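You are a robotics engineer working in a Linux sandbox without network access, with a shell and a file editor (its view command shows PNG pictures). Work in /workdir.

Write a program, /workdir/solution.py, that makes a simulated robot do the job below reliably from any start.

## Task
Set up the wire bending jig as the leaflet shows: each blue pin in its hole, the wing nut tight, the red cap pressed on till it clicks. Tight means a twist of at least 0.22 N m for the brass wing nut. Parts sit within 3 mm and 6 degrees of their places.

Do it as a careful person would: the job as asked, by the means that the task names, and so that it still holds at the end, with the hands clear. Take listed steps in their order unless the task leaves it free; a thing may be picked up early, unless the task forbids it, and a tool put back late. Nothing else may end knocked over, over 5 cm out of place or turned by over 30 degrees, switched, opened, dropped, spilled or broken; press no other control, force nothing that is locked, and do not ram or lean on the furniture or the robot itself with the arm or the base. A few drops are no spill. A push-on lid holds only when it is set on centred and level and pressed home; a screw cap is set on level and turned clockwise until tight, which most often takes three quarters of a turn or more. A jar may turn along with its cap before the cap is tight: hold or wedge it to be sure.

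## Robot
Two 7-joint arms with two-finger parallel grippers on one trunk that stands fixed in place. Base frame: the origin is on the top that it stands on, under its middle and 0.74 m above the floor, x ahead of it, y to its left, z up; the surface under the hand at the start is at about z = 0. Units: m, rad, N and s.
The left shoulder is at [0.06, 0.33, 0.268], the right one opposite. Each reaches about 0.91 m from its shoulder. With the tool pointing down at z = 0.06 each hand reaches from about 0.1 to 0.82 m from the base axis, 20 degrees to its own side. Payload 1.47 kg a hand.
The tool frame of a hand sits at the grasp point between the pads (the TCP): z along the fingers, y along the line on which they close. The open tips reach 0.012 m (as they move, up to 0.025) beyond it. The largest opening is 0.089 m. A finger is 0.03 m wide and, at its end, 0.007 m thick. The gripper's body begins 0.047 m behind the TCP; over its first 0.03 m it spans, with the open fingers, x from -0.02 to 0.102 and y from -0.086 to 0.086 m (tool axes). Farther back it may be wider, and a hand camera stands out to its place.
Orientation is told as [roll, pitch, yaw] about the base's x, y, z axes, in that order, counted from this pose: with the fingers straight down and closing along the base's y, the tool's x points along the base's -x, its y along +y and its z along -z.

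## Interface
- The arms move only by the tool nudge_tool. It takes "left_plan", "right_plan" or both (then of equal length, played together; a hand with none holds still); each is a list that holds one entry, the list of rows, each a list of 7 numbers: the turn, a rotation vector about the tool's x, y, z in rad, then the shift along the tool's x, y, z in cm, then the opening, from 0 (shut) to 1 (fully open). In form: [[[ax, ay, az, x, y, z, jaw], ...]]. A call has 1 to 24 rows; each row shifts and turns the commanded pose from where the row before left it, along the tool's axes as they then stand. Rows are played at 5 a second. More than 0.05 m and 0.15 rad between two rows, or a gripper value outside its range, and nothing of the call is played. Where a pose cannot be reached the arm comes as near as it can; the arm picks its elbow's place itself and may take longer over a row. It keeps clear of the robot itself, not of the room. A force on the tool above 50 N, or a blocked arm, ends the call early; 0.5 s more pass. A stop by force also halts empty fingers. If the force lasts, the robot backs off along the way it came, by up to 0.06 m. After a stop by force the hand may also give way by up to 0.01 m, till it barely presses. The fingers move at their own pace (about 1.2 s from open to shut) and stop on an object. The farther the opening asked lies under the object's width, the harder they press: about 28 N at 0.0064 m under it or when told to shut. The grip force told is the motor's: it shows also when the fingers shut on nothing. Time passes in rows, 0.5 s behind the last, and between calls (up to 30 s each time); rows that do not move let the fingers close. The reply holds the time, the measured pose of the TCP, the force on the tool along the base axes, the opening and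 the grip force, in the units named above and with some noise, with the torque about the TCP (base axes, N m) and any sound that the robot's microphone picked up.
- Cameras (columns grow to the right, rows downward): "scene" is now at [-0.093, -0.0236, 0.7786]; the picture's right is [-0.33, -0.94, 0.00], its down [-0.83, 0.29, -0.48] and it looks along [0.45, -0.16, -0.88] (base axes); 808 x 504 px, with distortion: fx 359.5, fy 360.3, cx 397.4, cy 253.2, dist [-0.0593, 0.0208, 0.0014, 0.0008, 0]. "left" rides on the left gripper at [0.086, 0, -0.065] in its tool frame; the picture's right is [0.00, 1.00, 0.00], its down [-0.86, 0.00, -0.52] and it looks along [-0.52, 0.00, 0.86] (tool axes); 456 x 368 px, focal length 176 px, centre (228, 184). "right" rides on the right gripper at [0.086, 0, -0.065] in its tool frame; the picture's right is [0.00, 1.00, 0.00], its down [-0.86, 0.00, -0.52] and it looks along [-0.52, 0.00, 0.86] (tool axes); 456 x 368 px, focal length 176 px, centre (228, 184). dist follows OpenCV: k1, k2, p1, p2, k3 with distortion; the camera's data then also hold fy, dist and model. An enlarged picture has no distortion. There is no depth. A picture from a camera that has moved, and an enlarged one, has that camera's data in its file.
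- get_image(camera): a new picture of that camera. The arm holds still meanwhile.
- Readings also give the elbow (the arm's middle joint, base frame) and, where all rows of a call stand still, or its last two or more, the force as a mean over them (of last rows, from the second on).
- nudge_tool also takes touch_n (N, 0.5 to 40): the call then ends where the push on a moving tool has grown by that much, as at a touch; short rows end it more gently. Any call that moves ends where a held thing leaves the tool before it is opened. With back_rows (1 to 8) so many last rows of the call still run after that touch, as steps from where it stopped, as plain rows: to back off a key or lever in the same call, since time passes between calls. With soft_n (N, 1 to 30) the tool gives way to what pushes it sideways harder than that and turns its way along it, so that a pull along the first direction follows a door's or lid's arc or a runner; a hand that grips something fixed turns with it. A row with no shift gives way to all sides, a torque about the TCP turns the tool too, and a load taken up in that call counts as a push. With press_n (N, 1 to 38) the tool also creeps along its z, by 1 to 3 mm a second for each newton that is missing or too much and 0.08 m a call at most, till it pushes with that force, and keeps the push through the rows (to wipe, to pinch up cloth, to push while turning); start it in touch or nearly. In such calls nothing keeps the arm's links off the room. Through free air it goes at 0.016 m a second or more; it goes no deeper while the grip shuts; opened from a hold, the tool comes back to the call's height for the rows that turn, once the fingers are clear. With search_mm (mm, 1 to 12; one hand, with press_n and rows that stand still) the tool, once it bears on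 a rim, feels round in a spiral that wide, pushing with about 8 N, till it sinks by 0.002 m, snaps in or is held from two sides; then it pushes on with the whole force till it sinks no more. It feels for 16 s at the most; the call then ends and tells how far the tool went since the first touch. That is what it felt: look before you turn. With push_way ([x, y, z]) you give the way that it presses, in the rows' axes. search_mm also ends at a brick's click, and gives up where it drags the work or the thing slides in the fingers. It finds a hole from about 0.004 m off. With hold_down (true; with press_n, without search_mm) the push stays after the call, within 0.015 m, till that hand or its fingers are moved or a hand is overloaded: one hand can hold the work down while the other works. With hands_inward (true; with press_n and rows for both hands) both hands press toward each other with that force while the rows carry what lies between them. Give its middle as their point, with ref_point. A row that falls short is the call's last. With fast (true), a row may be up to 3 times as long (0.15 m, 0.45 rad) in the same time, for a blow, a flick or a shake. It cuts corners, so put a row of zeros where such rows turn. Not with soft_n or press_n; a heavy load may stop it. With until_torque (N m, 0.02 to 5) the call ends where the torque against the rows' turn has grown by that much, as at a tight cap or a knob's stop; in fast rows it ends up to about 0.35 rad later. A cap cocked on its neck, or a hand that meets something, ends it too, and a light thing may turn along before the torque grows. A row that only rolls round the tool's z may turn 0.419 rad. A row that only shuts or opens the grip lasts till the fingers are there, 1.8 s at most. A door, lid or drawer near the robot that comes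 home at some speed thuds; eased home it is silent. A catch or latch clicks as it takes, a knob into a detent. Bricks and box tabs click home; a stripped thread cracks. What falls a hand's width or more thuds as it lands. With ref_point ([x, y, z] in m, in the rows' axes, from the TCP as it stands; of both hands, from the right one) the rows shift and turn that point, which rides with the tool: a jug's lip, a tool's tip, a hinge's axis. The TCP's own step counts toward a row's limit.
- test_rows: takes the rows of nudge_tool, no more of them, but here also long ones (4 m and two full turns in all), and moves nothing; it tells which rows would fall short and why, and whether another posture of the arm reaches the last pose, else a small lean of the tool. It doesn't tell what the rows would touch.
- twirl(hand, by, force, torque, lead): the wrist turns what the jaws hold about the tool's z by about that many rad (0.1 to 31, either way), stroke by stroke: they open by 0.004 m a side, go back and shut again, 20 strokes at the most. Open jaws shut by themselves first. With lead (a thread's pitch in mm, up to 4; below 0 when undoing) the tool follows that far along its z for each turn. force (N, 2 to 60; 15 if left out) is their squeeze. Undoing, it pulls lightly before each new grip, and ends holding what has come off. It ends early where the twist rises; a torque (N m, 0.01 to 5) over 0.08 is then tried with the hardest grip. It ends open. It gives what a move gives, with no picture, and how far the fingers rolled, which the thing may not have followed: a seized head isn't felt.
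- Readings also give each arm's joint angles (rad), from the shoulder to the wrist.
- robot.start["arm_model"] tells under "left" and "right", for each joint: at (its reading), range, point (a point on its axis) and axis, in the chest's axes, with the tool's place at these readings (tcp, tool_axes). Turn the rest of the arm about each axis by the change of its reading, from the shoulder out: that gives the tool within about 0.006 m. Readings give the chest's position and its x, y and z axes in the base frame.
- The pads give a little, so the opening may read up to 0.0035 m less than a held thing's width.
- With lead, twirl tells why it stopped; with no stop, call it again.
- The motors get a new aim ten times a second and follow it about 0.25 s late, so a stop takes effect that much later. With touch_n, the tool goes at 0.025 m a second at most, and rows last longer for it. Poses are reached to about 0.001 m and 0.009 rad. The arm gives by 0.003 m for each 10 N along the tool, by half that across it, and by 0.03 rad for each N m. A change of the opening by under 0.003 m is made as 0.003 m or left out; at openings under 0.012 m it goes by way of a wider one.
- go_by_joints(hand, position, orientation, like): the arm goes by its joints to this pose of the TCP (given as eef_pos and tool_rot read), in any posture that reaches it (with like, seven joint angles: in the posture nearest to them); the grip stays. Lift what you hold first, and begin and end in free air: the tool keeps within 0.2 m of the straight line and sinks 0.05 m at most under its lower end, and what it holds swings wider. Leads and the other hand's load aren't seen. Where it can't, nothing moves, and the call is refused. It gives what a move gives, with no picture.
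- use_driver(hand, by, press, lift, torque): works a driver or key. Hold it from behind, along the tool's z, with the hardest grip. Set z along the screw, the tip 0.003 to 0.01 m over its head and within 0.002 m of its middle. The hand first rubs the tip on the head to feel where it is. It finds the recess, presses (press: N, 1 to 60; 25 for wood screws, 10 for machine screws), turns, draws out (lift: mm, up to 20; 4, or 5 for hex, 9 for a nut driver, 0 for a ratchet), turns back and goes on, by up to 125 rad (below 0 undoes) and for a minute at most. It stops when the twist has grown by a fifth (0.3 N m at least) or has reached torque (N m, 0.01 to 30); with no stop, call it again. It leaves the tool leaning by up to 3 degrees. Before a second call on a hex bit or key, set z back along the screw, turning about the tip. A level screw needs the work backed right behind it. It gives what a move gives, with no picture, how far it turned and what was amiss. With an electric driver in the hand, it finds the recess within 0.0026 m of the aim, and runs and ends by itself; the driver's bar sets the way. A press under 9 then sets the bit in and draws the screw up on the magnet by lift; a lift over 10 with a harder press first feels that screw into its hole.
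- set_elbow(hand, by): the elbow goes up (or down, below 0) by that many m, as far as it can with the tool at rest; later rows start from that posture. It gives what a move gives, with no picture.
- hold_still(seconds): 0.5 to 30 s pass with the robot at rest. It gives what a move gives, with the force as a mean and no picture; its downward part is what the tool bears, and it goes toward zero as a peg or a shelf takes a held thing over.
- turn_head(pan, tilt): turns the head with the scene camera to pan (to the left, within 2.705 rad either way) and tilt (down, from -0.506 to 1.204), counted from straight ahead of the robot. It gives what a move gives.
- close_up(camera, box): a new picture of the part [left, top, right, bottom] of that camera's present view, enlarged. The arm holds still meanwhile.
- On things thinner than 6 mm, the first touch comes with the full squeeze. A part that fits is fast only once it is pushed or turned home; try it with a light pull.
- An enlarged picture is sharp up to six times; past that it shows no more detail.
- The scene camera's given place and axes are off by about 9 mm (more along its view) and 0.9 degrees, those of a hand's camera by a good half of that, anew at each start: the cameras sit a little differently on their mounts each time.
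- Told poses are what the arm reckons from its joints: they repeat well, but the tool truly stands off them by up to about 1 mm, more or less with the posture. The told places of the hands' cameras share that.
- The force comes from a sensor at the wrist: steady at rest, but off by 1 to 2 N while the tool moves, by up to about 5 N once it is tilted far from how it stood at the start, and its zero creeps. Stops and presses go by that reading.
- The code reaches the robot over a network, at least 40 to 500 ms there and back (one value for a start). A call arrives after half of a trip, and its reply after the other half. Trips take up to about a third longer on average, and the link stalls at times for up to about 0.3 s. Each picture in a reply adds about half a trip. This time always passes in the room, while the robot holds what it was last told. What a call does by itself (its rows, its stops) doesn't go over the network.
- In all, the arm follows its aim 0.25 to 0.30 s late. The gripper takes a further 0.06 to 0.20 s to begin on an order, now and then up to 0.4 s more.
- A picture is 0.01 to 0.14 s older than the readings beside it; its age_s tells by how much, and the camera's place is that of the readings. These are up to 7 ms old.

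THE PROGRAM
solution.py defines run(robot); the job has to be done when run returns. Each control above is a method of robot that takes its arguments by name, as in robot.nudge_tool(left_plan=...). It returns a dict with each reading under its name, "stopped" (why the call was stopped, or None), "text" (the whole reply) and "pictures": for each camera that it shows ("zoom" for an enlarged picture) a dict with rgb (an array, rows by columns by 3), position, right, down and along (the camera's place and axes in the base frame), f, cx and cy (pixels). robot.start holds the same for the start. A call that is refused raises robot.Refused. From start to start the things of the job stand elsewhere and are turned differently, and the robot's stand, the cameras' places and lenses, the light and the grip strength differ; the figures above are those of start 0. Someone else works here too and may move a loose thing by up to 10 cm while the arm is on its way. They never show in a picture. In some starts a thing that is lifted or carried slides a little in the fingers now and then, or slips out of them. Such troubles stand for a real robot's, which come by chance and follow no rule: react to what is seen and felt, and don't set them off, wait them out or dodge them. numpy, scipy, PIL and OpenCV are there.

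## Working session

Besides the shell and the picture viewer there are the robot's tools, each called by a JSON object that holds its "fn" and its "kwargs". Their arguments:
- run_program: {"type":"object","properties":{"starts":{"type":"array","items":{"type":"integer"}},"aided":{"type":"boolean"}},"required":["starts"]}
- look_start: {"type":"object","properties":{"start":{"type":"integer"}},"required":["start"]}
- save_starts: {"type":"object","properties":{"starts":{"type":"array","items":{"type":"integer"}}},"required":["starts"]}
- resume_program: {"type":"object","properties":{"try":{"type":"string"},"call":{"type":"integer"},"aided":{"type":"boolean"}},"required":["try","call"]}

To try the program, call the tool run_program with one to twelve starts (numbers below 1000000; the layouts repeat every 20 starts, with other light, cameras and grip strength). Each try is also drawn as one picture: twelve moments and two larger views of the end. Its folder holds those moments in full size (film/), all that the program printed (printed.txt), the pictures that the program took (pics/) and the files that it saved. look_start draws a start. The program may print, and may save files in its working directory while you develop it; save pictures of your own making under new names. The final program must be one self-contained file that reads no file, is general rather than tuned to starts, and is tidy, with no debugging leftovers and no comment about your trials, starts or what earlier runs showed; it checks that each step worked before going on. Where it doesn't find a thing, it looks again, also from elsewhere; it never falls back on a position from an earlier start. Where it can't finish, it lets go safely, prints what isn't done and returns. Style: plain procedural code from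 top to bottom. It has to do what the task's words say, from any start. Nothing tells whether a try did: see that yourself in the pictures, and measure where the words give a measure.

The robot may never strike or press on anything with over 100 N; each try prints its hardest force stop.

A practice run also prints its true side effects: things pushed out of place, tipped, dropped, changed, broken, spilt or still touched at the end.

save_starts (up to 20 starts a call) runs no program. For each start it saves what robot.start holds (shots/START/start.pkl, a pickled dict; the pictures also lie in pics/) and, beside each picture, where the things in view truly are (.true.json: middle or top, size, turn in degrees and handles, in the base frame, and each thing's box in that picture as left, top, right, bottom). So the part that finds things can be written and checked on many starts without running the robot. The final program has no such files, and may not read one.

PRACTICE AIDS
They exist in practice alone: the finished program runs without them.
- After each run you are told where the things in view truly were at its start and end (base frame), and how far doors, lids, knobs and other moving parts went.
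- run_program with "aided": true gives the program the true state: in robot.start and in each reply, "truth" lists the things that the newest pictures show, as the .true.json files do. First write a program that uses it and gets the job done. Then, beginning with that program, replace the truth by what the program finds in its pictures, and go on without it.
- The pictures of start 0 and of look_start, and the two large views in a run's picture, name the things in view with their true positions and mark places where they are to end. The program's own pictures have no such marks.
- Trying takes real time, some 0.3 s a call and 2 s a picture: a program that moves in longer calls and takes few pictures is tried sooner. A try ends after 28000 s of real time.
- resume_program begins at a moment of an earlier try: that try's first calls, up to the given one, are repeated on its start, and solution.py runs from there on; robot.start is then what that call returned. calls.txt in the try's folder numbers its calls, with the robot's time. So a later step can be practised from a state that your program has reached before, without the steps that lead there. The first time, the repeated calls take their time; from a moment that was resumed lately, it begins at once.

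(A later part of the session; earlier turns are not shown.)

```bash
cd /workdir; cat src/s6_move.py src/s7_look.py src/s8_survey.py
```

```text
# ---------------------------------------------------------------- moving

def note(job, reply):
    job["now"] = reply
    return reply


def tool_of(job, hand):
    now = job["now"]
    return pose(now[hand + "_eef_pos"], Rotation.from_euler("xyz", now[hand + "_tool_rot"]).as_matrix() @ DOWNWARD)


def joints_of(job, hand):
    return np.array(job["now"][hand + "_joint angles"])


def opening_of(job, hand):
    return job["now"][hand + "_opening"]


def play(job, hand, rows, **options):
    """Play rows of a turn (rad) and a shift (m) in the tool's axes with the opening last asked; returns the reply."""
    plan = [[*map(float, row[:3]), *map(float, 100 * np.array(row[3:])), float(job[hand]["jaw"] / WIDEST)] for row in rows]
    return note(job, job["robot"].nudge_tool(**{hand + "_plan": [plan]}, **options))


def slide(job, hand, goal, pace=0.03, **options):
    """Move the tool straight to goal by pace (m) a row; tells whether it got there."""
    arm = job[hand]
    spin, way = turn_of(arm["aim"][:3, :3].T @ goal[:3, :3]), goal[:3, 3] - arm["aim"][:3, 3]
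    count = int(np.clip(np.ceil(max(length(way) / pace, length(spin) / 0.12)), 1, 24))
    rows = [[*spin / count, *way / count @ arm["aim"][:3, :3] @ turn(spin * k / count)] for k in range(count)]
    stopped = play(job, hand, rows, **options)["stopped"]
    there = not stopped and apart(tool_of(job, hand), goal) < 3 * MM
    arm["aim"] = goal if there else tool_of(job, hand)
    return there


def rise(job, hand, by, pace=0.03):
    return slide(job, hand, shifted(job[hand]["aim"], by * UP), pace)


def set_jaw(job, hand, opening):
    """Open or shut the fingers and wait for them."""
    if opening != job[hand]["jaw"]:
        job[hand]["jaw"] = min(opening, WIDEST)
        play(job, hand, np.zeros((3, 6)))


def swing(job, hand, goal, angles):
    """Go by the joints to goal; tells whether the tool got there."""
    orientation = Rotation.from_matrix(goal[:3, :3] @ DOWNWARD).as_euler("xyz")
    try:
        reply = note(job, job["robot"].go_by_joints(hand=hand, position=goal[:3, 3].tolist(),
                                                    orientation=orientation.tolist(), like=angles.tolist()))
    except job["robot"].Refused:
        return False
    there = not reply["stopped"] and apart(tool_of(job, hand), goal) < 3 * MM
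    job[hand]["aim"] = goal if there else tool_of(job, hand)
    return there


def swing_is_clear(job, hand, start, end, room):
    """Whether the joints can go straight from start to end with gripper, load and arm clear of everything."""
    arm = job[hand]
    path = np.linspace(start, end, int(np.abs(end - start).max() / 0.03) + 3)
    points = gripper_points(round(opening_of(job, hand), 2))[0]
    if arm["held"] is not None:
        points = np.vstack([points, apply(arm["hold"], PARTS[arm["held"]["kind"]]["skin"])])
    return (headroom(room["near"][..., -1], chain(arm, path)[0], points).min() > 0.014
            and arm_room(job, hand, path, room).min() > 0)


def legs(arm, start, end):
    """A straight move of the joints, cut into pieces in which the tool strays little from a line."""
    places = chain(arm, np.linspace(start, end, 21))[0][:, :3, 3]
    stray = gaps(places, places[:1], places[-1:] + 1e-6, 0.0).max() / 0.13
    sink = (min(places[0, 2], places[-1, 2]) - places[:, 2].min()) / 0.03
    angles = np.linspace(start, end, int(np.sqrt(max(stray, sink))) + 2)[1:]
    return list(zip(chain(arm, angles)[0], angles))


def route(job, hand, goal, angles, room):
    """The lowest clear way to goal: a pose straight above the tool, then poses to go to by the joints with their angles."""
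    arm, here, joints = job[hand], job[hand]["aim"], joints_of(job, hand)
    levels = np.arange(0.0, 0.36, 0.025)
    starts, ends = (shifted(tool, np.maximum(levels - tool[2, 3], 0)[:, None] * UP) for tool in (here, goal))
    (first, first_fine), (last, last_fine) = solve(arm, starts, joints), solve(arm, ends, angles)
    first_fine |= apart(starts, here) == 0
    for k in np.flatnonzero(first_fine & last_fine):
        if swing_is_clear(job, hand, first[k], last[k], room):
            return starts[k], legs(arm, first[k], last[k])[:-1] + [(ends[k], last[k])]
    for posture in ([-0.2, 0.0, 2.1, 0.0, 1.1], [-0.4, 0.0, 1.9, 0.0, 1.55]):
        for share in (0.5, 0.2, 0.8):
            middle = np.r_[(joints[0] + joints[2]) * (1 - share) + (angles[0] + angles[2]) * share, posture, (joints[6] + angles[6]) / 2]
            up = next((k for k in np.flatnonzero(first_fine) if swing_is_clear(job, hand, first[k], middle, room)), None)
            down = next((k for k in np.flatnonzero(last_fine) if swing_is_clear(job, hand, middle, last[k], room)), None)
            if up is not None and down is not None:
                return starts[up], legs(arm, first[up], middle) + legs(arm, middle, last[down])[:-1] + [(ends[down], last[down])]
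    return None, []


def travel(job, hand, goal, angles, room):
    """Take the tool through free air to goal, the other arm parked first; tells whether it got there."""
    if goal is not job[hand]["park"]:
        park(job, other_hand(hand))
    job[hand]["parked"] = False
    above, stages = route(job, hand, goal, angles, room)
    there = (above is not None
             and (apart(above, job[hand]["aim"]) < MM or slide(job, hand, above))
             and all(swing(job, hand, *stage) for stage in stages)
             and (apart(goal, job[hand]["aim"]) < MM or slide(job, hand, goal, 0.02)))
    if not there:
        job["refused"].append((hand, goal))
    return there


def park(job, hand):
    """Swing an arm out to its own side, clear of the work and of the scene camera's view."""
    arm = job[hand]
    if not arm["parked"] and not travel(job, hand, arm["park"], PARKING, room_of(job)):
        rise(job, hand, max(0.3 - arm["aim"][2, 3], 0.02))
        if not swing(job, hand, arm["park"], PARKING):
            raise RuntimeError(f"the {hand} arm cannot get out of the way")
    arm["parked"] = True


def new_job(robot):
    job = dict(robot=robot, now=robot.start, refused=[], mirages=[], ground=np.zeros(MAP_CELLS, np.float32),
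               parts=[dict(kind=kind, frame=None, done=False, rest=np.inf) for _, kind, _ in STEPS])
    for corners in UNSEEN:
        stamp(job["ground"], corners)
    for name in HANDS + ("scene",):
        picture = robot.start["pictures"][name]
        lens = dict(f=picture["f"], centre=np.array([picture["cx"], picture["cy"]]), size=np.array(picture["rgb"].shape[1::-1]))
        job[name] = dict(lens=lens, mount=np.eye(4), balance=np.zeros(2))
    for hand in HANDS:
        arm = arm_of(robot.start, hand)
        job[hand].update(arm, park=chain(arm, PARKING[None])[0][0], parked=False, aim=tool_of(job, hand), jaw=WIDEST, held=None)
    return job


# ---------------------------------------------------------------- taking pictures

def enlarge(job, name, told, target, half):
    """An enlarged picture of half (m) to each side of target, from a camera that is told to be at that pose."""
    whole = dict(job[name]["lens"], camera=told @ job[name]["mount"])
    reach = np.clip(half * whole["f"] / length(target - told[:3, 3]) / whole["size"][0], 1 / 12, 1 / 2) * whole["size"]
    middle = np.clip(project(whole, target), reach, whole["size"] - reach)
    reply = job["robot"].close_up(camera=name, box=[int(round(v)) for v in (*(middle - reach), *(middle + reach))])
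    return make_view(reply["pictures"]["zoom"], job[name], told)


def hand_view(job, hand, target, half, heights=None):
    note(job, job["robot"].hold_still(seconds=0.5))
    tool = tool_of(job, hand)
    blockers = [faces(apply(tool, solid)) for solid in finger_solids(opening_of(job, hand))[:4]]
    return dict(enlarge(job, hand, tool @ LENS, target, half), blockers=blockers, heights=heights)


def scene_view(job, target, half, heights=None):
    return dict(enlarge(job, "scene", job["scene"]["told"], target, half), heights=heights)


def looking_at(target, axes, distance):
    """The tool poses with these axes from which the hand's camera looks straight at target."""
    return pose(target - axes @ (LENS[:3, 3] + distance * LENS[:3, 2]), axes)


# ---------------------------------------------------------------- the plate, the cameras' mounts and the surroundings

def read_plate(view, rough):
    """The plate's pose by this picture alone, the holes that show and their pixels."""
    plate = spot_plate(view, rough[:3, 3], (0.16, 0.18), turn_of(rough[:3, :3])[2] + np.radians([-2, 0, 2]))[1]
    for reach, least in ((7 * MM, 10), (5 * MM, 10), (2.5 * MM, 21)):
        numbers, pixels = find_holes(view, plate, HOLES, reach)
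        if len(numbers) < least:
            return None
        plate = fit_holes(view, plate, HOLES[numbers], pixels)
    return plate, HOLES[numbers], pixels


def set_balance(camera, view, plate):
    """The plate is grey: its colour in the picture gives the camera's colour cast."""
    camera["balance"] = camera["balance"] + np.median(sample(view["tones"], project(view, apply(plate, BLANKS))[None])[0, :, 1:], 0)


def find_plate(job):
    """The plate's rough pose from the scene camera, looked for with the head turned several ways."""
    for pan in (0.0, 0.3, -0.3):
        note(job, job["robot"].turn_head(pan=pan, tilt=1.07))
        picture = job["robot"].get_image(camera="scene")["pictures"]["scene"]
        axes = Rotation.from_matrix(np.array([picture["right"], picture["down"], picture["along"]]).T).as_matrix()
        job["scene"]["told"] = pose(picture["position"], axes)
        middle = about("z", pan) @ np.array([0.37, 0.0, PLATE_TOP])
        view = scene_view(job, middle, 0.4)
        score, plate = spot_plate(view, middle, (0.25, 0.36), np.radians(np.arange(-20, 21, 2)))
        if score > 0.6:
            return plate
    raise RuntimeError("the plate is nowhere to be seen")


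def map_of(job, fixtures, extras):
    heights = np.zeros(MAP_CELLS, np.float32)
    for corners in [apply(job["plate"], solid) for solid in fixtures] + extras:
        stamp(heights, corners)
    return heights


def find_leaflet(job):
    """The room that the leaflet and its prop take up, by the bright outline of the sheet."""
    view = scene_view(job, apply(job["plate"], [0.25, 0, 0.1]), 0.4)
    places = grid(np.arange(0.12, 0.24, 3 * MM), np.arange(-0.22, 0.22, 4 * MM), np.radians(np.arange(-6, 7, 2)))
    frames = job["plate"] @ pose(places * [1, 1, 0] + (3 * MM - PLATE_TOP) * UP, about("z", places[:, 2]) @ about("y", 0.515))
    outlines = [np.vstack([grid([0], np.arange(-180, 181, 40), [-out, 302 + out]), grid([0], [-210 - out, 210 + out], np.arange(20, 300, 40))])
                for out in (-2, 2)]
    inside, outside = (sample(view["tones"][..., 0], project(view, apply(frames, outline * MM))) for outline in outlines)
    rough = frames[(inside - outside).clip(0, 0.3).mean(1).argmax()]
    sheet = refine(LEAFLET, rough, [view], (4, 3, 2, 2), hold=(rough, [0.01, 0.005, 0.03, 0.01, 0.01, MM]))
    corners = apply(sheet, LEAFLET["corners"])
    return np.vstack([corners, corners * [1, 1, 0] + [0.06, 0, 0]])


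def add_cloth(job):
    """Put the shirt beside the board on the map, as a heap that rises steeply from its orange outline."""
    middle = apply(job["plate"], [-0.03, 0.63, -0.033])
    view = scene_view(job, middle, 0.35)
    orange, points = top_view(view, paint_map(view, "orange"), middle, (0.24, 0.195))
    outline = cv2.morphologyEx(cv2.morphologyEx((orange > 0.5).astype(np.uint8), cv2.MORPH_OPEN, disc(4)), cv2.MORPH_CLOSE, disc(12))
    heap = np.minimum(1.5 * 2 * MM * cv2.distanceTransform(outline, cv2.DIST_L2, 5), 0.13).repeat(2, 0).repeat(2, 1)
    low = ((points[0, 0, :2] - MAP_CORNER) / MM).astype(int)
    patch = job["ground"][low[0]:low[0] + heap.shape[0], low[1]:low[1] + heap.shape[1]]
    np.maximum(patch, heap[:patch.shape[0], :patch.shape[1]], out=patch)


def calibrate_hand(job, hand):
    """Look at the plate from several sides and solve for the camera's mount and the plate's pose, which is returned."""
    arm, room, sights = job[hand], room_of(job), []
    middle = apply(job["plate"], hole(2, 2))
    outward = np.arctan2(*(arm["points"][0] - middle)[1::-1])
    for yaw, pitch, aside in ((-2.0, 0, 0), (-1.0, 0.6, 0), (0, 0, 0.06), (0, 0, -0.06), (1.0, 0.6, 0), (2.0, 0, 0),
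                              (1, 0, 0), (-1, 0, 0), (0, -0.25, 0)):
        axes = facing(outward + yaw, pitch)
        tool = looking_at(middle + aside * axes[:, 1], axes, 0.22)
        costs, angles = reach_costs(job, hand, tool[None], room)
        if len(sights) < 6 and np.isfinite(costs[0]) and travel(job, hand, tool, angles[0], room):
            view = hand_view(job, hand, middle, 0.15)
            reading = read_plate(view, job["plate"])
            if reading is not None:
                sights.append((view, *reading))
    if len(sights) < 4:
        raise RuntimeError(f"the {hand} camera cannot make out the plate")

    def poses(x):
        return pose(x[3:6], turn(x[:3])), job["plate"] @ pose((x[6], x[7], 0), about("z", x[8]))

    def misses(x):
        mount, plate = poses(x)
        return np.concatenate([(project(dict(view, camera=view["told"] @ mount), apply(plate, holes)) - pixels).ravel()
                               for view, _, holes, pixels in sights] + [x[:3] * 150])

    arm["mount"], plate = poses(least_squares(misses, np.zeros(9), loss="soft_l1", x_scale=0.01).x)
    set_balance(arm, *sights[0][:2])
    return plate


def calibrate_scene(job):
    """Correct the scene camera's mount by the plate, whose pose the hands have measured."""
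    view = scene_view(job, job["plate"][:3, 3], 0.2)
    reading = read_plate(view, job["plate"])
    if reading is None:
        raise RuntimeError("the scene camera cannot make out the plate")

    def misses(x):
        seen = project(dict(view, camera=view["told"] @ pose(x[3:], turn(x[:3]))), apply(job["plate"], reading[1]))
        return np.r_[(seen - reading[2]).ravel() / 0.15, x[:3] / 0.02, x[3:] / 0.01]

    x = least_squares(misses, np.zeros(6), loss="soft_l1", x_scale=0.01).x
    job["scene"]["mount"] = pose(x[3:], turn(x[:3]))
    set_balance(job["scene"], view, reading[0])


def get_bearings(job):
    """Measure the plate and the cameras, and map all that stays where it is."""
    for hand in HANDS:
        park(job, hand)
    job["plate"] = find_plate(job)
    unknown = [box((-200, 150), (-480, 480), (-36, 30)), box((-200, 200), (430, 800), (-36, 100)),
               np.vstack([box((130, 360), (-350, 350), (-36, -35)), box((270, 360), (-350, 350), (-36, 245))])]
    job["ground"] = map_of(job, FIXTURES, [apply(job["plate"], solid) for solid in unknown])
    left, right = (calibrate_hand(job, hand) for hand in HANDS)
    job["plate"] = pose((left + right)[:3, 3] / 2, turn(turn_of(left[:3, :3]) / 2 + turn_of(right[:3, :3]) / 2))
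    park(job, HANDS[-1])
    calibrate_scene(job)
    job["leaflet"] = find_leaflet(job)
    job["ground"] = map_of(job, FIXTURES, [job["leaflet"]])
    job["floor"] = cv2.erode(map_of(job, FIXTURES[:2], [job["leaflet"]]), disc(2))
    add_cloth(job)


# ---------------------------------------------------------------- finding the parts

SURE, DOUBTFUL = 0.75, 0.4


def next_seed(job, kind, views, tried):
    """The plainest spot of a part's paint that nothing known accounts for and that is not near one tried, with its view."""
    paint, known = PARTS[kind]["paint"], solids_of(job)
    if paint in ("white", "black"):
        known += [job["leaflet"], apply(job["plate"], LABEL)]
    best = (0.02, None, None)
    for view in views:
        unknown = paint_map(view, paint) * (1 - cv2.dilate(silhouette(view, known), disc(2)))
        spots, points = top_view(view, unknown, job["plate"][:3, 3] * [1, 1, 0] + [-0.04, 0, 0.022], (0.34, 0.72))
        score = cv2.GaussianBlur(spots, (0, 0), 4) - cv2.GaussianBlur(spots, (0, 0), 9)
        peaks = (score == cv2.dilate(score, disc(5))) & (score > 0.02) & (height_at(job["ground"], points) < 0.07)
        for point, value in zip(points[peaks], score[peaks]):
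            value *= ramp(np.abs(project(view, point) / view["tones"].shape[1::-1] - 0.5).max(), 0.52, 0.4)
            if value > best[0] and all(length(point - other) > 0.012 for other in tried):
                best = (value, point, view)
    return best[1:]


def adopt(job, kind, frame):
    """Note a find as a missing part of its kind, unless it lies within something known."""
    if (all(part["frame"] is None or apart(part["frame"], frame) > 0.011 for part in job["parts"])
            and all(what != kind or apart(mirage, frame) > 0.015 for what, mirage in job["mirages"])
            and frame[2, 3] > height_at(job["ground"], frame[:3, 3])):
        for part in missing(job, kind)[:1]:
            part["frame"] = frame


def missing(job, kind):
    return [part for part in job["parts"] if part["kind"] == kind and part["frame"] is None]


def spot_parts(job, views):
    """Give a rough pose to each part that has none and shows in one of the views, the plainest finds first."""
    finds = []
    for kind, model in PARTS.items():
        tried = []
        while missing(job, kind) and len(tried) < 10:
            point, view = next_seed(job, kind, views, tried)
            if point is None:
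                break
            tried.append(point)
            frame, fit = locate(model, [view], point, 0.012, job["floor"])
            if fit > SURE:
                adopt(job, kind, frame)
            elif fit > DOUBTFUL:
                finds.append((fit, kind, frame))
    for _, kind, frame in sorted(finds, key=lambda find: -find[0]):
        adopt(job, kind, frame)
```

```bash
cd /workdir; cat src/s3_pic.py src/s4_search.py
```

```text
# ---------------------------------------------------------------- pictures

def make_view(picture, camera, told):
    """A picture with its camera's pose as told and as corrected; tones are log brightness and two log colour ratios."""
    colours = cv2.GaussianBlur(picture["rgb"].astype(np.float32), (0, 0), 0.8) + 10
    logs = np.log(colours)
    tones = np.dstack([logs.mean(2), logs[..., [0, 2]] - logs[..., 1:2] - camera["balance"]])
    return dict(told=told, camera=told @ camera["mount"], f=picture["f"], centre=np.array([picture["cx"], picture["cy"]]) - 0.5,
                tones=tones.astype(np.float32), colours=colours, blockers=[], heights=None)


def project(view, points):
    local = apply(inverse(view["camera"]), points)
    return view["centre"] + view["f"] * local[..., :2] / np.maximum(local[..., 2:], 1e-3)


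def sample(image, pixels):
    pixels = pixels.astype(np.float32)
    return cv2.remap(image, pixels[..., 0], pixels[..., 1], cv2.INTER_LINEAR, borderMode=cv2.BORDER_REPLICATE)


def in_frame(view, pixels, margin=2):
    rows, columns = view["tones"].shape[:2]
    return ((pixels > margin) & (pixels < np.array([columns, rows]) - 1 - margin)).all(-1)


def unblocked(view, points):
    """Which points neither the fingers nor anything on the map hides in this view."""
    free, toward = np.ones(len(points), bool), view["camera"][:3, 3] - points
    for planes in view["blockers"]:
        enter, leave = ray_spans(planes, points, toward)
        free &= ~((enter < leave) & (leave > 0) & (enter < 1))
    if view["heights"] is not None:
        sights = points[:, None] + unit(toward)[:, None] * np.geomspace(3 * MM, 0.08, 20)[:, None]
        free &= (sights[..., 2] > height_at(view["heights"], sights) - MM).all(1)
    return free


def paint_map(view, paint):
    """How much each pixel looks like that paint, from 0 to 1."""
    if paint not in view:
        view[paint] = paint_of(view["tones"], paint).astype(np.float32)
    return view[paint]


def paint_of(tones, paint):
    light, red, blue = cv2.split(cv2.GaussianBlur(tones, (0, 0), 0.7))
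    if paint == "blue":
        return ramp(blue - red, 0.4, 0.7) * ramp(blue, 0.1, 0.25)
    if paint == "green":
        return ramp(-red, 0.2, 0.4) * ramp(-blue, -0.05, 0.05)
    if paint == "red":
        return ramp(red + 0.8 * blue, 0.25, 0.5) * ramp(red, 0.3, 0.5)
    if paint == "orange":
        return ramp(red, 0.4, 0.55)
    if paint == "yellow":
        return ramp(-blue - 1.3 * red, 0.25, 0.5) * ramp(red, -0.1, 0.0)
    if paint == "brass":
        return ramp(-blue - 1.3 * red, 0.12, 0.3) * ramp(red, -0.1, 0.0)
    around = np.median(light)
    neutral = ramp(np.hypot(red, blue), 0.3, 0.15)
    return neutral * (ramp(light - around, 0.05, 0.4) if paint == "white" else ramp(around - light, 0.0, 0.6))


# ---------------------------------------------------------------- fitting a shape to pictures

def edge_matches(model, frame, view, reach):
    """For each visible edge sample the best picture edge within reach (m) along its normal."""
    eye = view["camera"][:3, 3]
    index, outline = visible_edges(model, apply(inverse(frame), eye))
    points = apply(frame, model["at"][index])
    pixels = project(view, points)
    tangent = project(view, points + MM * model["along"][index] @ frame[:3, :3].T) - pixels
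    scale = view["f"] / max(apply(inverse(view["camera"]), frame[:3, 3])[2], 0.05)
    size = length(tangent) / (scale * MM) * model["length"][index] / MM
    tangent = unit(tangent)
    normal = tangent[:, ::-1] * [1, -1]
    outward = project(view, points + MM * (model["n1"][index] + model["n2"][index]) @ frame[:3, :3].T) - pixels
    normal *= np.where((normal * outward).sum(1) < 0, -1, 1)[:, None]
    keep = in_frame(view, pixels) & unblocked(view, points)
    if keep.sum() < 4:
        return None
    index, outline, points, pixels, tangent, normal, size = (a[keep] for a in (index, outline, points, pixels, tangent, normal, size))
    step = max(0.5, reach * scale / 10)
    gap = int(np.ceil(1.2 / step))
    count = int(np.ceil(reach * scale / step)) + 1
    offsets = np.arange(-count - gap, count + gap + 1) * step
    line = pixels[:, None] + offsets[None, :, None] * normal[:, None]
    spread = [tangent[:, None] * k * min(2.0, 0.4 * MM * scale) for k in (-1, 0, 1)]
    profile = sum(sample(view["colours"], line + s) for s in spread) @ np.array([[0.33, 1.3, 0], [0.33, -1.3, -1.3], [0.33, 0, 1.3]])
    change = length(profile[:, 2 * gap:] - profile[:, :-2 * gap])
    strength = change / profile[:, gap:-gap, 0]
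    if "paint" in model:
        painted = sum(sample(paint_map(view, model["paint"]), line + s) for s in spread) / 3
        within, beyond = painted[:, :-2 * gap], painted[:, 2 * gap:]
        favour = (1 + np.clip(2 * (within - beyond), -0.7, 1.0)) * (1 - 0.5 * np.minimum(within, beyond))
        strength *= np.where((outline & model["painted"][index])[:, None], favour, 1)
    offsets = offsets[gap:-gap]
    peak = (change[:, 1:-1] >= change[:, :-2]) & (change[:, 1:-1] > change[:, 2:])
    merit = np.where(peak, np.sqrt(strength[:, 1:-1]), 0) * np.exp(-(offsets[1:-1] / (reach * scale)) ** 2)
    rows, best = np.arange(len(merit)), merit.argmax(1) + 1
    before, top, after = change[rows, best - 1], change[rows, best], change[rows, best + 1]
    offset = offsets[best] + step * np.clip(0.5 * (before - after) / np.minimum(before - 2 * top + after, -1e-9), -1, 1)
    clarity = np.where(merit.max(1) > 0, ramp(strength[rows, best], 0.02, 0.12), 0)
    return dict(points=points, normal=normal, pixels=pixels, offset=offset, clarity=clarity, scale=scale,
                outline=outline, weight=size * np.where(outline, 1.0, 0.7))


def refine(model, frame, views, reaches=(3, 2, 1.4, 1, 0.7, 0.5, 0.5), hold=None):
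    """Pull a pose onto the picture edges. hold is (pose, tolerances of turn and shift along the base axes)."""
    for reach in reaches:
        slopes, misses, weights = [], [], []
        for view in views:
            match = edge_matches(model, frame, view, reach * MM)
            if match is None:
                continue
            local = apply(inverse(view["camera"]), match["points"])
            push = np.c_[match["normal"], -(match["normal"] * local[:, :2]).sum(1) / local[:, 2]] * view["f"] / local[:, 2:]
            push = push @ view["camera"][:3, :3].T / match["scale"]
            slopes.append(np.c_[np.cross(match["points"] - frame[:3, 3], push), push])
            misses.append(match["offset"] / match["scale"])
            weights.append(match["weight"] * match["clarity"])
        if not slopes:
            return frame
        slopes, misses, weights = np.vstack(slopes), np.concatenate(misses), np.concatenate(weights)
        noise = 0.35 * reach * MM
        stiffness, pull = np.diag(1 / np.array([0.3] * 3 + [0.01] * 3) ** 2), np.zeros(6)
        if hold is not None:
            firm = np.diag(1 / np.asarray(hold[1]) ** 2)
            stiffness = stiffness + firm
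            pull = firm @ np.r_[turn_of(hold[0][:3, :3] @ frame[:3, :3].T), hold[0][:3, 3] - frame[:3, 3]]
        move = np.zeros(6)
        for _ in range(4):
            trust = 0.2 * weights / (1 + ((misses - slopes @ move) / noise) ** 2) / noise ** 2
            move = np.linalg.solve(slopes.T @ (slopes * trust[:, None]) + stiffness, slopes.T @ (trust * misses) + pull)
        frame = pose(frame[:3, 3] + move[3:], turn(move[:3]) @ frame[:3, :3])
    return frame


def silhouette(view, solids):
    mask = np.zeros(view["tones"].shape[:2], np.uint8)
    for corners in solids:
        cv2.fillConvexPoly(mask, cv2.convexHull(project(view, corners).clip(-9000, 9000).round().astype(np.int32)), 1)
    return mask


def agreement(model, frame, views):
    """The lengths (mm) of a shape's edges that the pictures do and don't bear out; inner edges may well be too faint."""
    lengths = np.zeros(2)
    for view in views:
        blur = max(0.35 * MM, 1.3 * length(frame[:3, 3] - view["camera"][:3, 3]) / view["f"])
        match = edge_matches(model, frame, view, 1.5 * blur)
        if match is not None and match["outline"].any():
            near, outline = match["clarity"] * np.exp(-(match["offset"] / match["scale"] / blur) ** 2), match["outline"]
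            inner = cKDTree(match["pixels"][outline]).query(match["pixels"])[0] / match["scale"] > MM + blur
            lengths += np.array([near * (outline | inner), (1 - near) * (outline + 0.3 * inner)]) @ match["weight"]
    return lengths


def top_view(view, image, centre, half):
    """A map of the view spread on the level of centre, 2 mm to the cell (rows run along x), and the cells' places."""
    xs, ys = (centre[i] + np.arange(-half[i], half[i], 2 * MM) for i in (0, 1))
    points = np.dstack([*np.meshgrid(xs, ys, indexing="ij"), np.full((len(xs), len(ys)), centre[2])])
    pixels = project(view, points)
    return sample(image, pixels) * in_frame(view, pixels), points


def spot_plate(view, centre, half, yaws):
    """The plate's pose where its pattern of dark holes fits best, and how well."""
    light, points = top_view(view, view["tones"][..., 0], centre, half)
    light = cv2.GaussianBlur(light, (0, 0), 1.0)
    around = np.min([np.roll(light, cells, axis) for cells in (-6, 6) for axis in (0, 1)], axis=0)
    dark = cv2.GaussianBlur(ramp(around - light, 0, 0.2), (0, 0), 1.0)
    best = (-1, None)
    for yaw in yaws:
        kernel = np.zeros((141, 141), np.float32)
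        cells = np.round(HOLES @ about("z", yaw).T / (2 * MM)).astype(int) + 70
        kernel[cells[:, 0], cells[:, 1]] = 1 / len(HOLES)
        score = cv2.filter2D(dark, -1, kernel, borderType=cv2.BORDER_CONSTANT)
        if score.max() > best[0]:
            best = (score.max(), pose(points[np.unravel_index(score.argmax(), score.shape)], about("z", yaw)))
    return best


def find_holes(view, plate, holes, reach):
    """The numbers of the holes whose rims show within reach (m) of their expected places, and their pixels."""
    step, count = 0.25 * MM, int((HOLE_RADIUS + 2 * MM + reach) / (0.25 * MM))
    patch = (grid(*[np.arange(-count, count + 1)] * 2, [0]) * step).reshape(2 * count + 1, -1, 3)
    rim = length(patch)
    band = np.exp(-((rim - HOLE_RADIUS) / step) ** 2)
    kernels = [(band * patch[..., i] / np.maximum(rim, step) / band.sum()).astype(np.float32) for i in (0, 1)]
    numbers, pixels = [], []
    for number, place in enumerate(holes):
        border = apply(plate, place + circle(HOLE_RADIUS / MM + 1, 0, count=8))
        if not (in_frame(view, project(view, border)).all() and unblocked(view, border).all()):
            continue
        light = cv2.GaussianBlur(sample(view["tones"][..., 0], project(view, apply(plate, place + patch))), (0, 0), 1.0)
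        slopes = np.gradient(light)
        soften = np.hypot(*slopes) + 0.03
        score = sum(cv2.filter2D(s / soften, -1, k) for s, k in zip(slopes, kernels)) * (rim < reach)
        i, j = np.unravel_index(score.argmax(), score.shape)
        if score[i, j] > 0.3 and rim[i, j] < reach - 2 * step:
            top = np.maximum(score[i - 2:i + 3, j - 2:j + 3] - 0.8 * score[i, j], 0)
            middle = (patch[i - 2:i + 3, j - 2:j + 3] * top[..., None]).sum((0, 1)) / top.sum()
            numbers.append(number)
            pixels.append(project(view, apply(plate, place + middle)))
    return numbers, np.array(pixels).reshape(-1, 2)


def fit_holes(view, plate, holes, pixels):
    def misses(x):
        return (project(view, apply(plate @ pose(x[3:], turn(x[:3])), holes)) - pixels).ravel()
    x = least_squares(misses, np.zeros(6), loss="soft_l1", f_scale=0.3).x
    return plate @ pose(x[3:], turn(x[:3]))


def trial_turns(symmetry):
    """Orientations that cover all the ways in which a part can lie."""
    if symmetry == "flat":
        return np.concatenate([about("z", np.radians(np.arange(0, 360, 2))) @ about("y", pitch) for pitch in (0, -0.1, 0.1)])
    axes = sphere_points(300 if symmetry in ("round", "ends") else 110)
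    axes = np.vstack([UP, axes])
    axes = axes[axes[:, 2] > -0.05] if symmetry == "ends" else axes
    spins = {"half": np.arange(0, np.pi, np.pi / 10), "none": np.arange(0, 2 * np.pi, np.pi / 10)}.get(symmetry, [0.0])
    tilts = turn(unit(np.cross(UP, axes)) * np.arccos(axes[:, 2:]))
    return np.concatenate([tilts @ about("z", spin) for spin in spins])


def templates(model):
    """For many lines of sight: edge samples, points inside the painted outline and points just outside it."""
    if "templates" not in model:
        sights, rows, chance = sphere_points(260), [], np.random.default_rng(0)
        for sight in sights:
            index, outline = visible_edges(model, sight)
            size = model["length"][index] * np.linalg.norm(np.cross(model["along"][index], sight), axis=1) * np.where(outline, 1.0, 0.6)
            edge = index[np.searchsorted(np.cumsum(size), (np.arange(40) + 0.5) / 40 * size.sum())]
            border = np.cumsum(size * (outline & model["painted"][index]) + 1e-9)
            rim = index[np.searchsorted(border, (np.arange(14) + 0.5) / 14 * border[-1])]
            out = unit(np.cross(model["along"][rim], sight))
            out *= np.sign((out * (model["n1"][rim] + model["n2"][rim])).sum(1))[:, None]
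            rows.append((model["at"][edge], model["along"][edge], model["at"][rim] - 2.2 * MM * out, model["at"][rim] + 2.2 * MM * out))
        model["templates"] = (cKDTree(sights), *(np.array(column) for column in zip(*rows)))
    return model["templates"]


def evidence(view, paint, centre, count):
    """The view re-aimed at centre, a mm to the pixel: eight maps of edges by direction, then paint and its lack."""
    eye = view["camera"][:3, 3]
    sight = unit(centre - eye)
    right = unit(np.cross(view["camera"][:3, 1], sight))
    axes = np.array([right, np.cross(sight, right), sight])
    steps = (np.arange(-2 * count, 2 * count + 2) - 0.5) * 0.5 * MM
    pixels = project(view, centre + steps[None, :, None] * axes[0] + steps[:, None, None] * axes[1])
    inside = in_frame(view, pixels).astype(np.float32)
    tones = cv2.GaussianBlur(sample(view["tones"], pixels), (0, 0), 0.8)
    down, across = np.gradient(tones, axis=(0, 1))
    xx, xy, yy = (across * across).sum(2), (across * down).sum(2), (down * down).sum(2)
    heading, strength = 0.5 * np.arctan2(2 * xy, xx - yy), np.sqrt(xx + yy)
    strength = ramp(strength - 0.8 * cv2.GaussianBlur(strength, (0, 0), 3), 0.0, 0.03) * inside
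    size, spread = (2 * count + 1,) * 2, cv2.getStructuringElement(cv2.MORPH_ELLIPSE, (5, 5))
    maps = [cv2.GaussianBlur(cv2.dilate((strength * np.cos(heading - k * np.pi / 8) ** 8).astype(np.float32), spread), (0, 0), 1.5) for k in range(8)]
    painted = sample(paint_map(view, paint), pixels) * inside
    maps += [painted, 1 - painted]
    return np.array([cv2.resize(m, size, interpolation=cv2.INTER_AREA) for m in maps]), axes, np.linalg.norm(centre - eye)


def search(model, views, centre, spread, count=10):
    """The few most promising poses of a part within spread (m) of centre."""
    turns = trial_turns(model["symmetry"])
    tree, edges, tangents, inner, outer = templates(model)
    reach = int(spread / (2 * MM))
    half = int(model["radius"] / MM * 1.3) + 4 * reach + 6
    places = grid(*[np.arange(-reach, reach + 1)] * 3) * 2 * MM
    places = places[length(places) <= spread]
    total = np.zeros((len(turns), len(places)), np.float32)
    for view in views:
        maps, axes, distance = evidence(view, model["paint"], centre, half)
        nearest = tree.query(-axes[2] @ turns)[1]
        local = np.concatenate([edges[nearest], inner[nearest], outer[nearest]], 1) @ (axes @ turns).transpose(0, 2, 1)
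        cells = np.round(local[..., :2] * distance / (distance + local[..., 2:]) / MM).astype(int).clip(2 * reach - half, half - 2 * reach) + half - 2 * reach
        flat = tangents[nearest] @ (axes @ turns).transpose(0, 2, 1)
        layer = np.c_[np.round(np.arctan2(flat[..., 0], -flat[..., 1]) * 8 / np.pi).astype(int) % 8,
                      np.full(inner[nearest].shape[:2], 8), np.full(outer[nearest].shape[:2], 9)]
        windows = np.lib.stride_tricks.sliding_window_view(maps, (4 * reach + 1,) * 2, axis=(1, 2))
        response = np.zeros((len(turns), 4 * reach + 1, 4 * reach + 1), np.float32)
        for k in range(layer.shape[1]):
            response += windows[layer[:, k], cells[:, k, 1], cells[:, k, 0]]
        shifts = np.round(places @ axes[:2].T / MM).astype(int).clip(-2 * reach, 2 * reach) + 2 * reach
        total += response[:, shifts[:, 1], shifts[:, 0]]
    chosen = []
    for number in np.argsort(-total.max(1))[:300]:
        frame = pose(centre + places[total[number].argmax()], turns[number])
        if all(turn_apart(model, frame, other) > 0.45 for other in chosen):
            chosen.append(frame)
            if len(chosen) == count:
                break
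    return chosen


def turn_apart(model, a, b):
    """The angle between two poses of a part, its symmetry aside."""
    if model["symmetry"] in ("round", "ends"):
        angle = angle_between(a[:3, 2], b[:3, 2])
        return min(angle, np.pi - angle) if model["symmetry"] == "ends" else angle
    spins = (0, np.pi) if model["symmetry"] == "half" else (0,)
    return min(np.linalg.norm(turn_of(a[:3, :3].T @ b[:3, :3] @ about("z", spin))) for spin in spins)


def likeness(model, frame, views):
    """From 0 to 1: how well the pictures bear out a part's edges, the paint within its outline and the lack of it without."""
    tree, _, _, inner, outer = templates(model)
    contrasts = []
    for view in views:
        nearest = tree.query(unit(apply(inverse(frame), view["camera"][:3, 3])))[1]
        inside, outside = apply(frame, inner[nearest]), apply(frame, outer[nearest])
        seen = in_frame(view, project(view, inside)) & unblocked(view, (inside + outside) / 2)
        painted = sample(paint_map(view, model["paint"]), project(view, np.array([inside, outside])))
        contrasts += list((painted[0] - painted[1])[seen])
    found, missed = agreement(model, frame, views)
    return found / max(found + missed, 45.0) * (0.4 + 0.6 * ramp(np.sum(contrasts) / max(len(contrasts), 6), 0.0, 0.5))


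def landings(model, frame, view, floor):
    """The poses along the line of sight at which a part comes to lie on the floor map."""
    frames = shifted(frame, np.arange(-80, 60)[:, None] * MM * unit(frame[:3, 3] - view["camera"][:3, 3]))
    clear = headroom(floor, frames, model["corners"]) > -0.5 * MM
    return list(frames[:-1][clear[:-1] & ~clear[1:]]) or [frame]


def locate(model, views, centre, spread, floor=None):
    """The pose of a part near centre that fits the views best, and its likeness. With a floor map, one view will do."""
    def polish(frame, reaches):
        if floor is None:
            return refine(model, frame, views, reaches)
        for reach in reaches:
            frame = min(landings(model, frame, views[0], floor), key=lambda other: apart(other, frame))
            frame = refine(model, frame, views, [reach], hold=(frame, [9, 9, 9, 9, 9, MM]))
        return frame

    def merit(frame):
        upright = floor is not None and abs(frame[2, 2]) > 0.995
        return agreement(model, frame, views) @ [1.0 + 0.08 * upright, -1.0]

    frames = search(model, views, centre, spread)
    if floor is not None:
        frames = [landing for frame in frames for landing in landings(model, frame, views[0], floor)]
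    frames = sorted((polish(frame, (4, 3, 2, 1.4, 1)) for frame in frames), key=merit)
    best = max((polish(frame, (2, 1.4, 1, 0.7, 0.5)) for frame in frames[-3:]), key=merit)
    return best, likeness(model, best, views)
```

```bash
cd /workdir; cat dev/harness.py dev/off.py dev/t7.py dev/t11.py dev/t12.py dev/both.sh; head -c 2500 truth20.txt; cat solution.py
```

```text
import pickle,time,sys,os
SECTIONS=sorted(f for f in os.listdir('/workdir/src') if f.startswith('s') and f.endswith('.py'))
def load(G,upto=99):
    for f in SECTIONS:
        if int(f[1])<=upto: exec(compile(open('/workdir/src/'+f).read(),f,'exec'),G)
    G['np'].set_printoptions(precision=3,suppress=True,linewidth=170)
class Proxy:
    def __init__(s,robot): s._r=robot; s.start=robot.start; s.Refused=robot.Refused; s.log=[]
    def __getattr__(s,name):
        def f(**k):
            try: r=getattr(s._r,name)(**k)
            except s.Refused as e:
                s.log.append((name,k,str(e))); say('REFUSED',name,str(e)[:300]); raise
            s.log.append((name,k,r))
            if r.get('stopped'): say('  stop #%d'%len(s.log),name,r['stopped'][:160])
            return r
        return f
    def save(s): pickle.dump((s.start,s.log),open('log.pkl','wb'))
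_out=[None]
def say(*a):
    if _out[0] is None: _out[0]=open('out.txt','w')
    print(*a,file=_out[0],flush=True)
NAME={'blue forming pin':'pin','large black former':'black former','small brass former':'brass former','white pivot collar':'collar','red pivot cap':'cap','yellow stop block':'block','green clamp bar':'bar','brass wing nut':'nut','bending lever':'lever'}
def drawer(G):
    np,cv2=G['np'],G['cv2']
    def draw(model,frame,view,scale=2,img=None,colour=(255,0,255)):
        if img is None: img=cv2.resize(np.clip((view['colours']-10)*(130/view['colours'].mean()),0,255).astype(np.uint8),None,fx=scale,fy=scale,interpolation=cv2.INTER_CUBIC)
        if frame is None: return img
        i,o=G['visible_edges'](model,G['apply'](G['inverse'](frame),view['camera'][:3,3]))
        P=G['apply'](frame,model['at'][i]); k=G['unblocked'](view,P)
        for p,oo in zip(G['project'](view,P)[k],o[k]):
            cv2.circle(img,tuple(int(v) for v in np.clip((p+.5)*scale-.5,-999,9999)*16),12,colour if oo else (0,255,255),-1,cv2.LINE_AA,4)
        return img
    return draw
import sys,glob; sys.path.insert(0,'/workdir/dev')
from harness import *
load(globals())
draw=drawer(globals())
KINDS=['block','bar','nut']+['pin']*5+['black former']*2+['brass former','collar','lever','cap']
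def offline(s):
    global scene_view
    job,views,truth,_=pickle.load(open(f'/workdir/data/s{s}.pkl','rb'))
    return job,[dict(v,heights=job['ground']) for v in views[:6]],[t for t in truth if t['name'] in NAME]
def centre_of(p):
    c=apply(p['frame'],PARTS[p['kind']]['corners']); return (c.min(0)+c.max(0))/2
def tilt_of(F): return np.degrees(angle_between(F[:3,2],UP))
exec(open('/workdir/dev/off.py').read())
_loc=locate; fits=[]
def locate(*a):
    r=_loc(*a); fits.append(r); return r
for s in sys.argv[1:]:
    job,views,truth=offline(s); t=time.time(); fits.clear()
    spot_parts(job,views)
    out=[]
    for p in job['parts']:
        if p['frame'] is None: out.append(p['kind']+':NONE'); continue
        ts=[t for t in truth if NAME[t['name']]==p['kind']]
        T=min(ts,key=lambda t:length(t['centre']-centre_of(p))) if ts else None
        q=[f[1] for f in fits if f[0] is p['frame']][0]
        if T is None: out.append('%s? q%.2f'%(p['kind'],q)); continue
        e=length(T['centre']-centre_of(p))/MM; tl=tilt_of(p['frame']); tt=T.get('tilt',0)
        if PARTS[p['kind']]['symmetry']=='ends': tl=min(tl,180-tl); tt=min(tt,180-tt)
        if e>8 or abs(tl-tt)>12 or q<0.7: out.append('%s e%.0f t%.0f/%.0f q%.2f'%(p['kind'],e,tl,tt,q))
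    rej=[round(f[1],2) for f in fits if not any(f[0] is p['frame'] for p in job['parts'])]
    print(s,'%.0fs'%(time.time()-t),out,'rej',len(rej),sorted(rej)[-3:],flush=True)
    pickle.dump(job['parts'],open(f'data/p{s}.pkl','wb'))
exec(open('/workdir/dev/off.py').read())
for s in sys.argv[1:]:
    job,views,truth=offline(s); job['parts']=[dict(p,rest=np.inf) for p in pickle.load(open(f'data/p{s}.pkl','rb'))]
    out=[]
    for p,(name,kind,place) in zip(job['parts'],STEPS):
        if p['frame'] is None: continue
        assert p['kind']==kind or 'former' in kind
        m=PARTS[p['kind']]; F=p['frame']
        if p['kind']=='lever': F=job['plate']@pose((0.065,-0.3435,-0.008),about('z',np.pi/2))
        if tilt_of(F)<5: F=pose(F[:3,3],turn(np.cross(F[:3,2],UP))@F[:3,:3])
        p['frame']=squared_up(m,F); txt=p['kind'][:5]+'%.0f'%tilt_of(p['frame'])
        if p['kind']!=kind: place=[q for _,k,q in STEPS if k==p['kind']][-1]
        t=time.time()
        for it in range(4):
            mv=plan_move(job,p,place)
            if not mv: txt+=' FAIL'; break
            txt+=' %s%.1f(%.0f,%.0f)%s'%(mv['hand'][0],mv['cost'],180-tilt_of(mv['source']@mv['tool']),180-tilt_of(mv['target']@mv['tool']),'' if mv['rest'] is None else '>r%d'%mv['rest'])
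            p['frame']=squared_up(m,mv['target'])
            if mv['rest'] is None: break
            p['rest']=mv['rest']
        p['frame']=job['plate']@place
        if it or not mv or mv['cost']>2.5 or len(sys.argv)==2: out.append(txt+' %.0fs'%(time.time()-t))
    print(s,' | '.join(out),flush=True)
exec(open('/workdir/dev/off.py').read())
s=sys.argv[1]; i=int(sys.argv[2])
job,views,truth=offline(s); job['parts']=[dict(p,rest=np.inf) for p in pickle.load(open(f'data/p{s}.pkl','rb'))]
for j in range(i): job['parts'][j]['frame']=job['plate']@STEPS[j][2]
p=job['parts'][i]; m=PARTS[p['kind']]; p['frame']=squared_up(m,p['frame']); room=room_of(job,p)
print(p['kind'],p['frame'], 'low',apply(p['frame'],m['corners'])[:,2].min(),headroom(room['bare'],p['frame'],m['skin']))
for g in m['grips']:
  H=holds_of(g,m['symmetry']); pts,needs=gripper_points(g['width'],g['opening'])
  for name,frames in (('src',equals(m,p['frame'])),('goal',equals(m,job['plate']@STEPS[i][2],True)),('rest',resting_poses(job,p,m['rests'][0]))):
    T=frames@H['tools'][:,None]; c=tilt_costs(g,T); f=np.isfinite(c); n1=f.sum()
    idx=np.flatnonzero(f.ravel()); idx=idx[np.random.permutation(len(idx))[:3000]]; T=T.reshape(-1,4,4)[idx]
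    if not len(T): print(g['width'],name,'none'); continue
    cl=np.isfinite(clearance_costs(room,T,pts,needs)); T=T[cl]
    lean=np.round(np.degrees(angle_between(T[:,:3,2],-UP)*np.sign(T[:,2,0])))
    print(g['width'],name,len(H['tools']),n1,len(idx),cl.sum(),'lean',(lean.min(),lean.max()) if len(T) else '',[(lambda l:(len(l),l.min(),l.max()) if len(l) else 0)(lean[np.isfinite(reach_costs(job,h,T,room)[0])]) for h in HANDS] if len(T) else '')
export OMP_NUM_THREADS=1
(python $1 20 21 22 23 24 25 26 27 28 29 > /tmp/a.txt 2>&1 &  python $1 30 31 32 33 34 35 36 37 38 39 >/tmp/b.txt 2>&1; wait); cat /tmp/a.txt /tmp/b.txt | sed 's/np.float64//g'
start 0
   leaflet [0.631, -0.103, 0.133] -90.0 0 [0.0, 0.265] 
   board [0.365, -0.12, 0.014] -90.0 0 [0.0, 0.028] 
   lever [0.45, -0.395, 0.028] 0.0 0 [0.022, 0.034] 
   pin [0.376, 0.265, 0.034] -137.0 0 [0.014, 0.054] 
   pin [0.392, 0.191, 0.034] -89.0 0 [0.014, 0.054] 
   pin [0.409, 0.278, 0.034] 177.0 0 [0.014, 0.054] 
   pin [0.45, 0.065, 0.034] -90.0 0 [0.014, 0.054] 
   pin [0.495, 0.1, 0.034] 132.0 0 [0.014, 0.054] 
   plate [0.385, -0.12, 0.041] -90.0 0 [0.014, 0.067] 
   bar [0.207, -0.333, 0.014] -131.0 10 [-0.002, 0.03] 
   black [0.225, -0.142, 0.022] -179.0 0 [0.014, 0.03] 
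   black [0.341, 0.151, 0.022] 65.0 0 [0.014, 0.03] 
   brass [0.27, -0.029, 0.022] -11.0 0 [0.014, 0.03] 
   collar [0.355, -0.287, 0.019] 41.0 0 [0.014, 0.024] 
   block [0.197, 0.134, 0.015] 177.0 0 [0.0, 0.03] 
start 1
   leaflet [0.594, 0.039, 0.133] -92.0 0 [0.0, 0.265] 
   lever [0.4, -0.345, 0.028] 0.0 0 [0.022, 0.034] 
   pin [0.317, 0.358, 0.034] -84.0 0 [0.014, 0.054] 
   pin [0.438, 0.233, 0.034] 100.0 0 [0.014, 0.054] 
   pin [0.44, 0.195, 0.034] 92.0 0 [0.014, 0.054] 
   pin [0.455, -0.136, 0.034] -142.0 0 [0.014, 0.054] 
   pin [0.463, 0.148, 0.034] 75.0 0 [0.014, 0.054] 
   nut [0.151, -0.361, 0.01] -177.0 90 [-0.006, 0.026] 
   plate [0.335, -0.07, 0.041] -90.0 0 [0.014, 0.067] 
   bar [0.176, -0.285, 0.024] -122.0 90 [0.014, 0.034] 
   black [0.21, 0.057, 0.022] -88.0 0 [0.014, 0.03] 
   black [0.211, 0.133, 0.022] -127.0 0 [0.014, 0.03] 
   cap [0.29, -0.387, 0.022] -38.0 0 [0.014, 0.03] 
   brass [0.168, -0.062, 0.022] -4.0 0 [0.014, 0.03] 
   collar [0.284, -0.445, 0.019] -97.0 0 [0.014, 0.024] 
   block [0.27, 0.307, 0.029] 175.0 0 [0.014, 0.044] 
start 2
   leaflet [0.595, 0.03, 0.133] -90.0 0 [0.0, 0.265] 
   lever [0.4, -0.245, 0.028] 0.0 0 [0.022, 0.034] 
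   pin [0.332, 0.445, 0.034] -156.0 0 [0.014, 0.054] 
   pin [0.36, 0.174, 0.034] -115.0 0 [0.014, 0.054] 
   pin [0.45, 0.421, 0.034] -37.0 0 [0.014, 0.054] 
   pin [0.464, 0.019, 0.034] 56.0 0 [0.014, 0.054] 
   pin [0.471, 0.283, 0.02] -167.0 0 [0.0, 0.04] 
   nut [0.14, -0.191, 0.008] 179.0 90 [0.0, 0.017] 
   plate [0.335, 0.03, 0.041] -90.0 0 [0.014, 0.067] 
   bar [0.182, -0.217, 0.024] 102.0 90 [0.014, 0.034] 
   black [0.202, 0.182, 0.022] -70.0 0 [0.014, 0.03] 
   black [0.312, 0.203, 0.022] -119.0 0 [0.014, 0.03] 
   cap [0.276, -0.36, 0.022] 173.0 0 [0.014, 0.03] 
   brass [0.193, 0.235, 0.022] 73.0 0 [0.014, 0.03] 
   collar [0.168, -0.11, 0.019] 174.0 0 [0.014, 0.024] 
   blockimport sys; sys.path.insert(0,'/workdir/dev')
from harness import *
load(globals())
def run(robot):
    robot=Proxy(robot); job=new_job(robot)
    try:
        get_bearings(job)
        for h in HANDS+('scene',): say(h,np.degrees(turn_of(job[h]['mount'][:3,:3])),job[h]['mount'][:3,3]/MM,job[h]['balance'],job[h].get('plate',job['plate'])[:3,3]/MM,np.degrees(turn_of(job[h].get('plate',job['plate'])[:3,:3])[2]))
        P=job['plate']
        views=[scene_view(job,apply(P,[x,y,-0.03]),0.25) for x in (-0.13,0.1) for y in (0.4,0,-0.38)]
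        views.append(scene_view(job,apply(P,[0.25,0,0.1]),0.4))
        views.append(scene_view(job,apply(P,[0.2,0,0.02]),0.15))
        pickle.dump(({k:v for k,v in job.items() if k not in('robot','ground')},views,robot.start['truth'],[r['truth'] for n,k,r in robot.log if isinstance(r,dict) and 'truth' in r]),open('survey.pkl','wb'))
    finally:
        robot.save()
```

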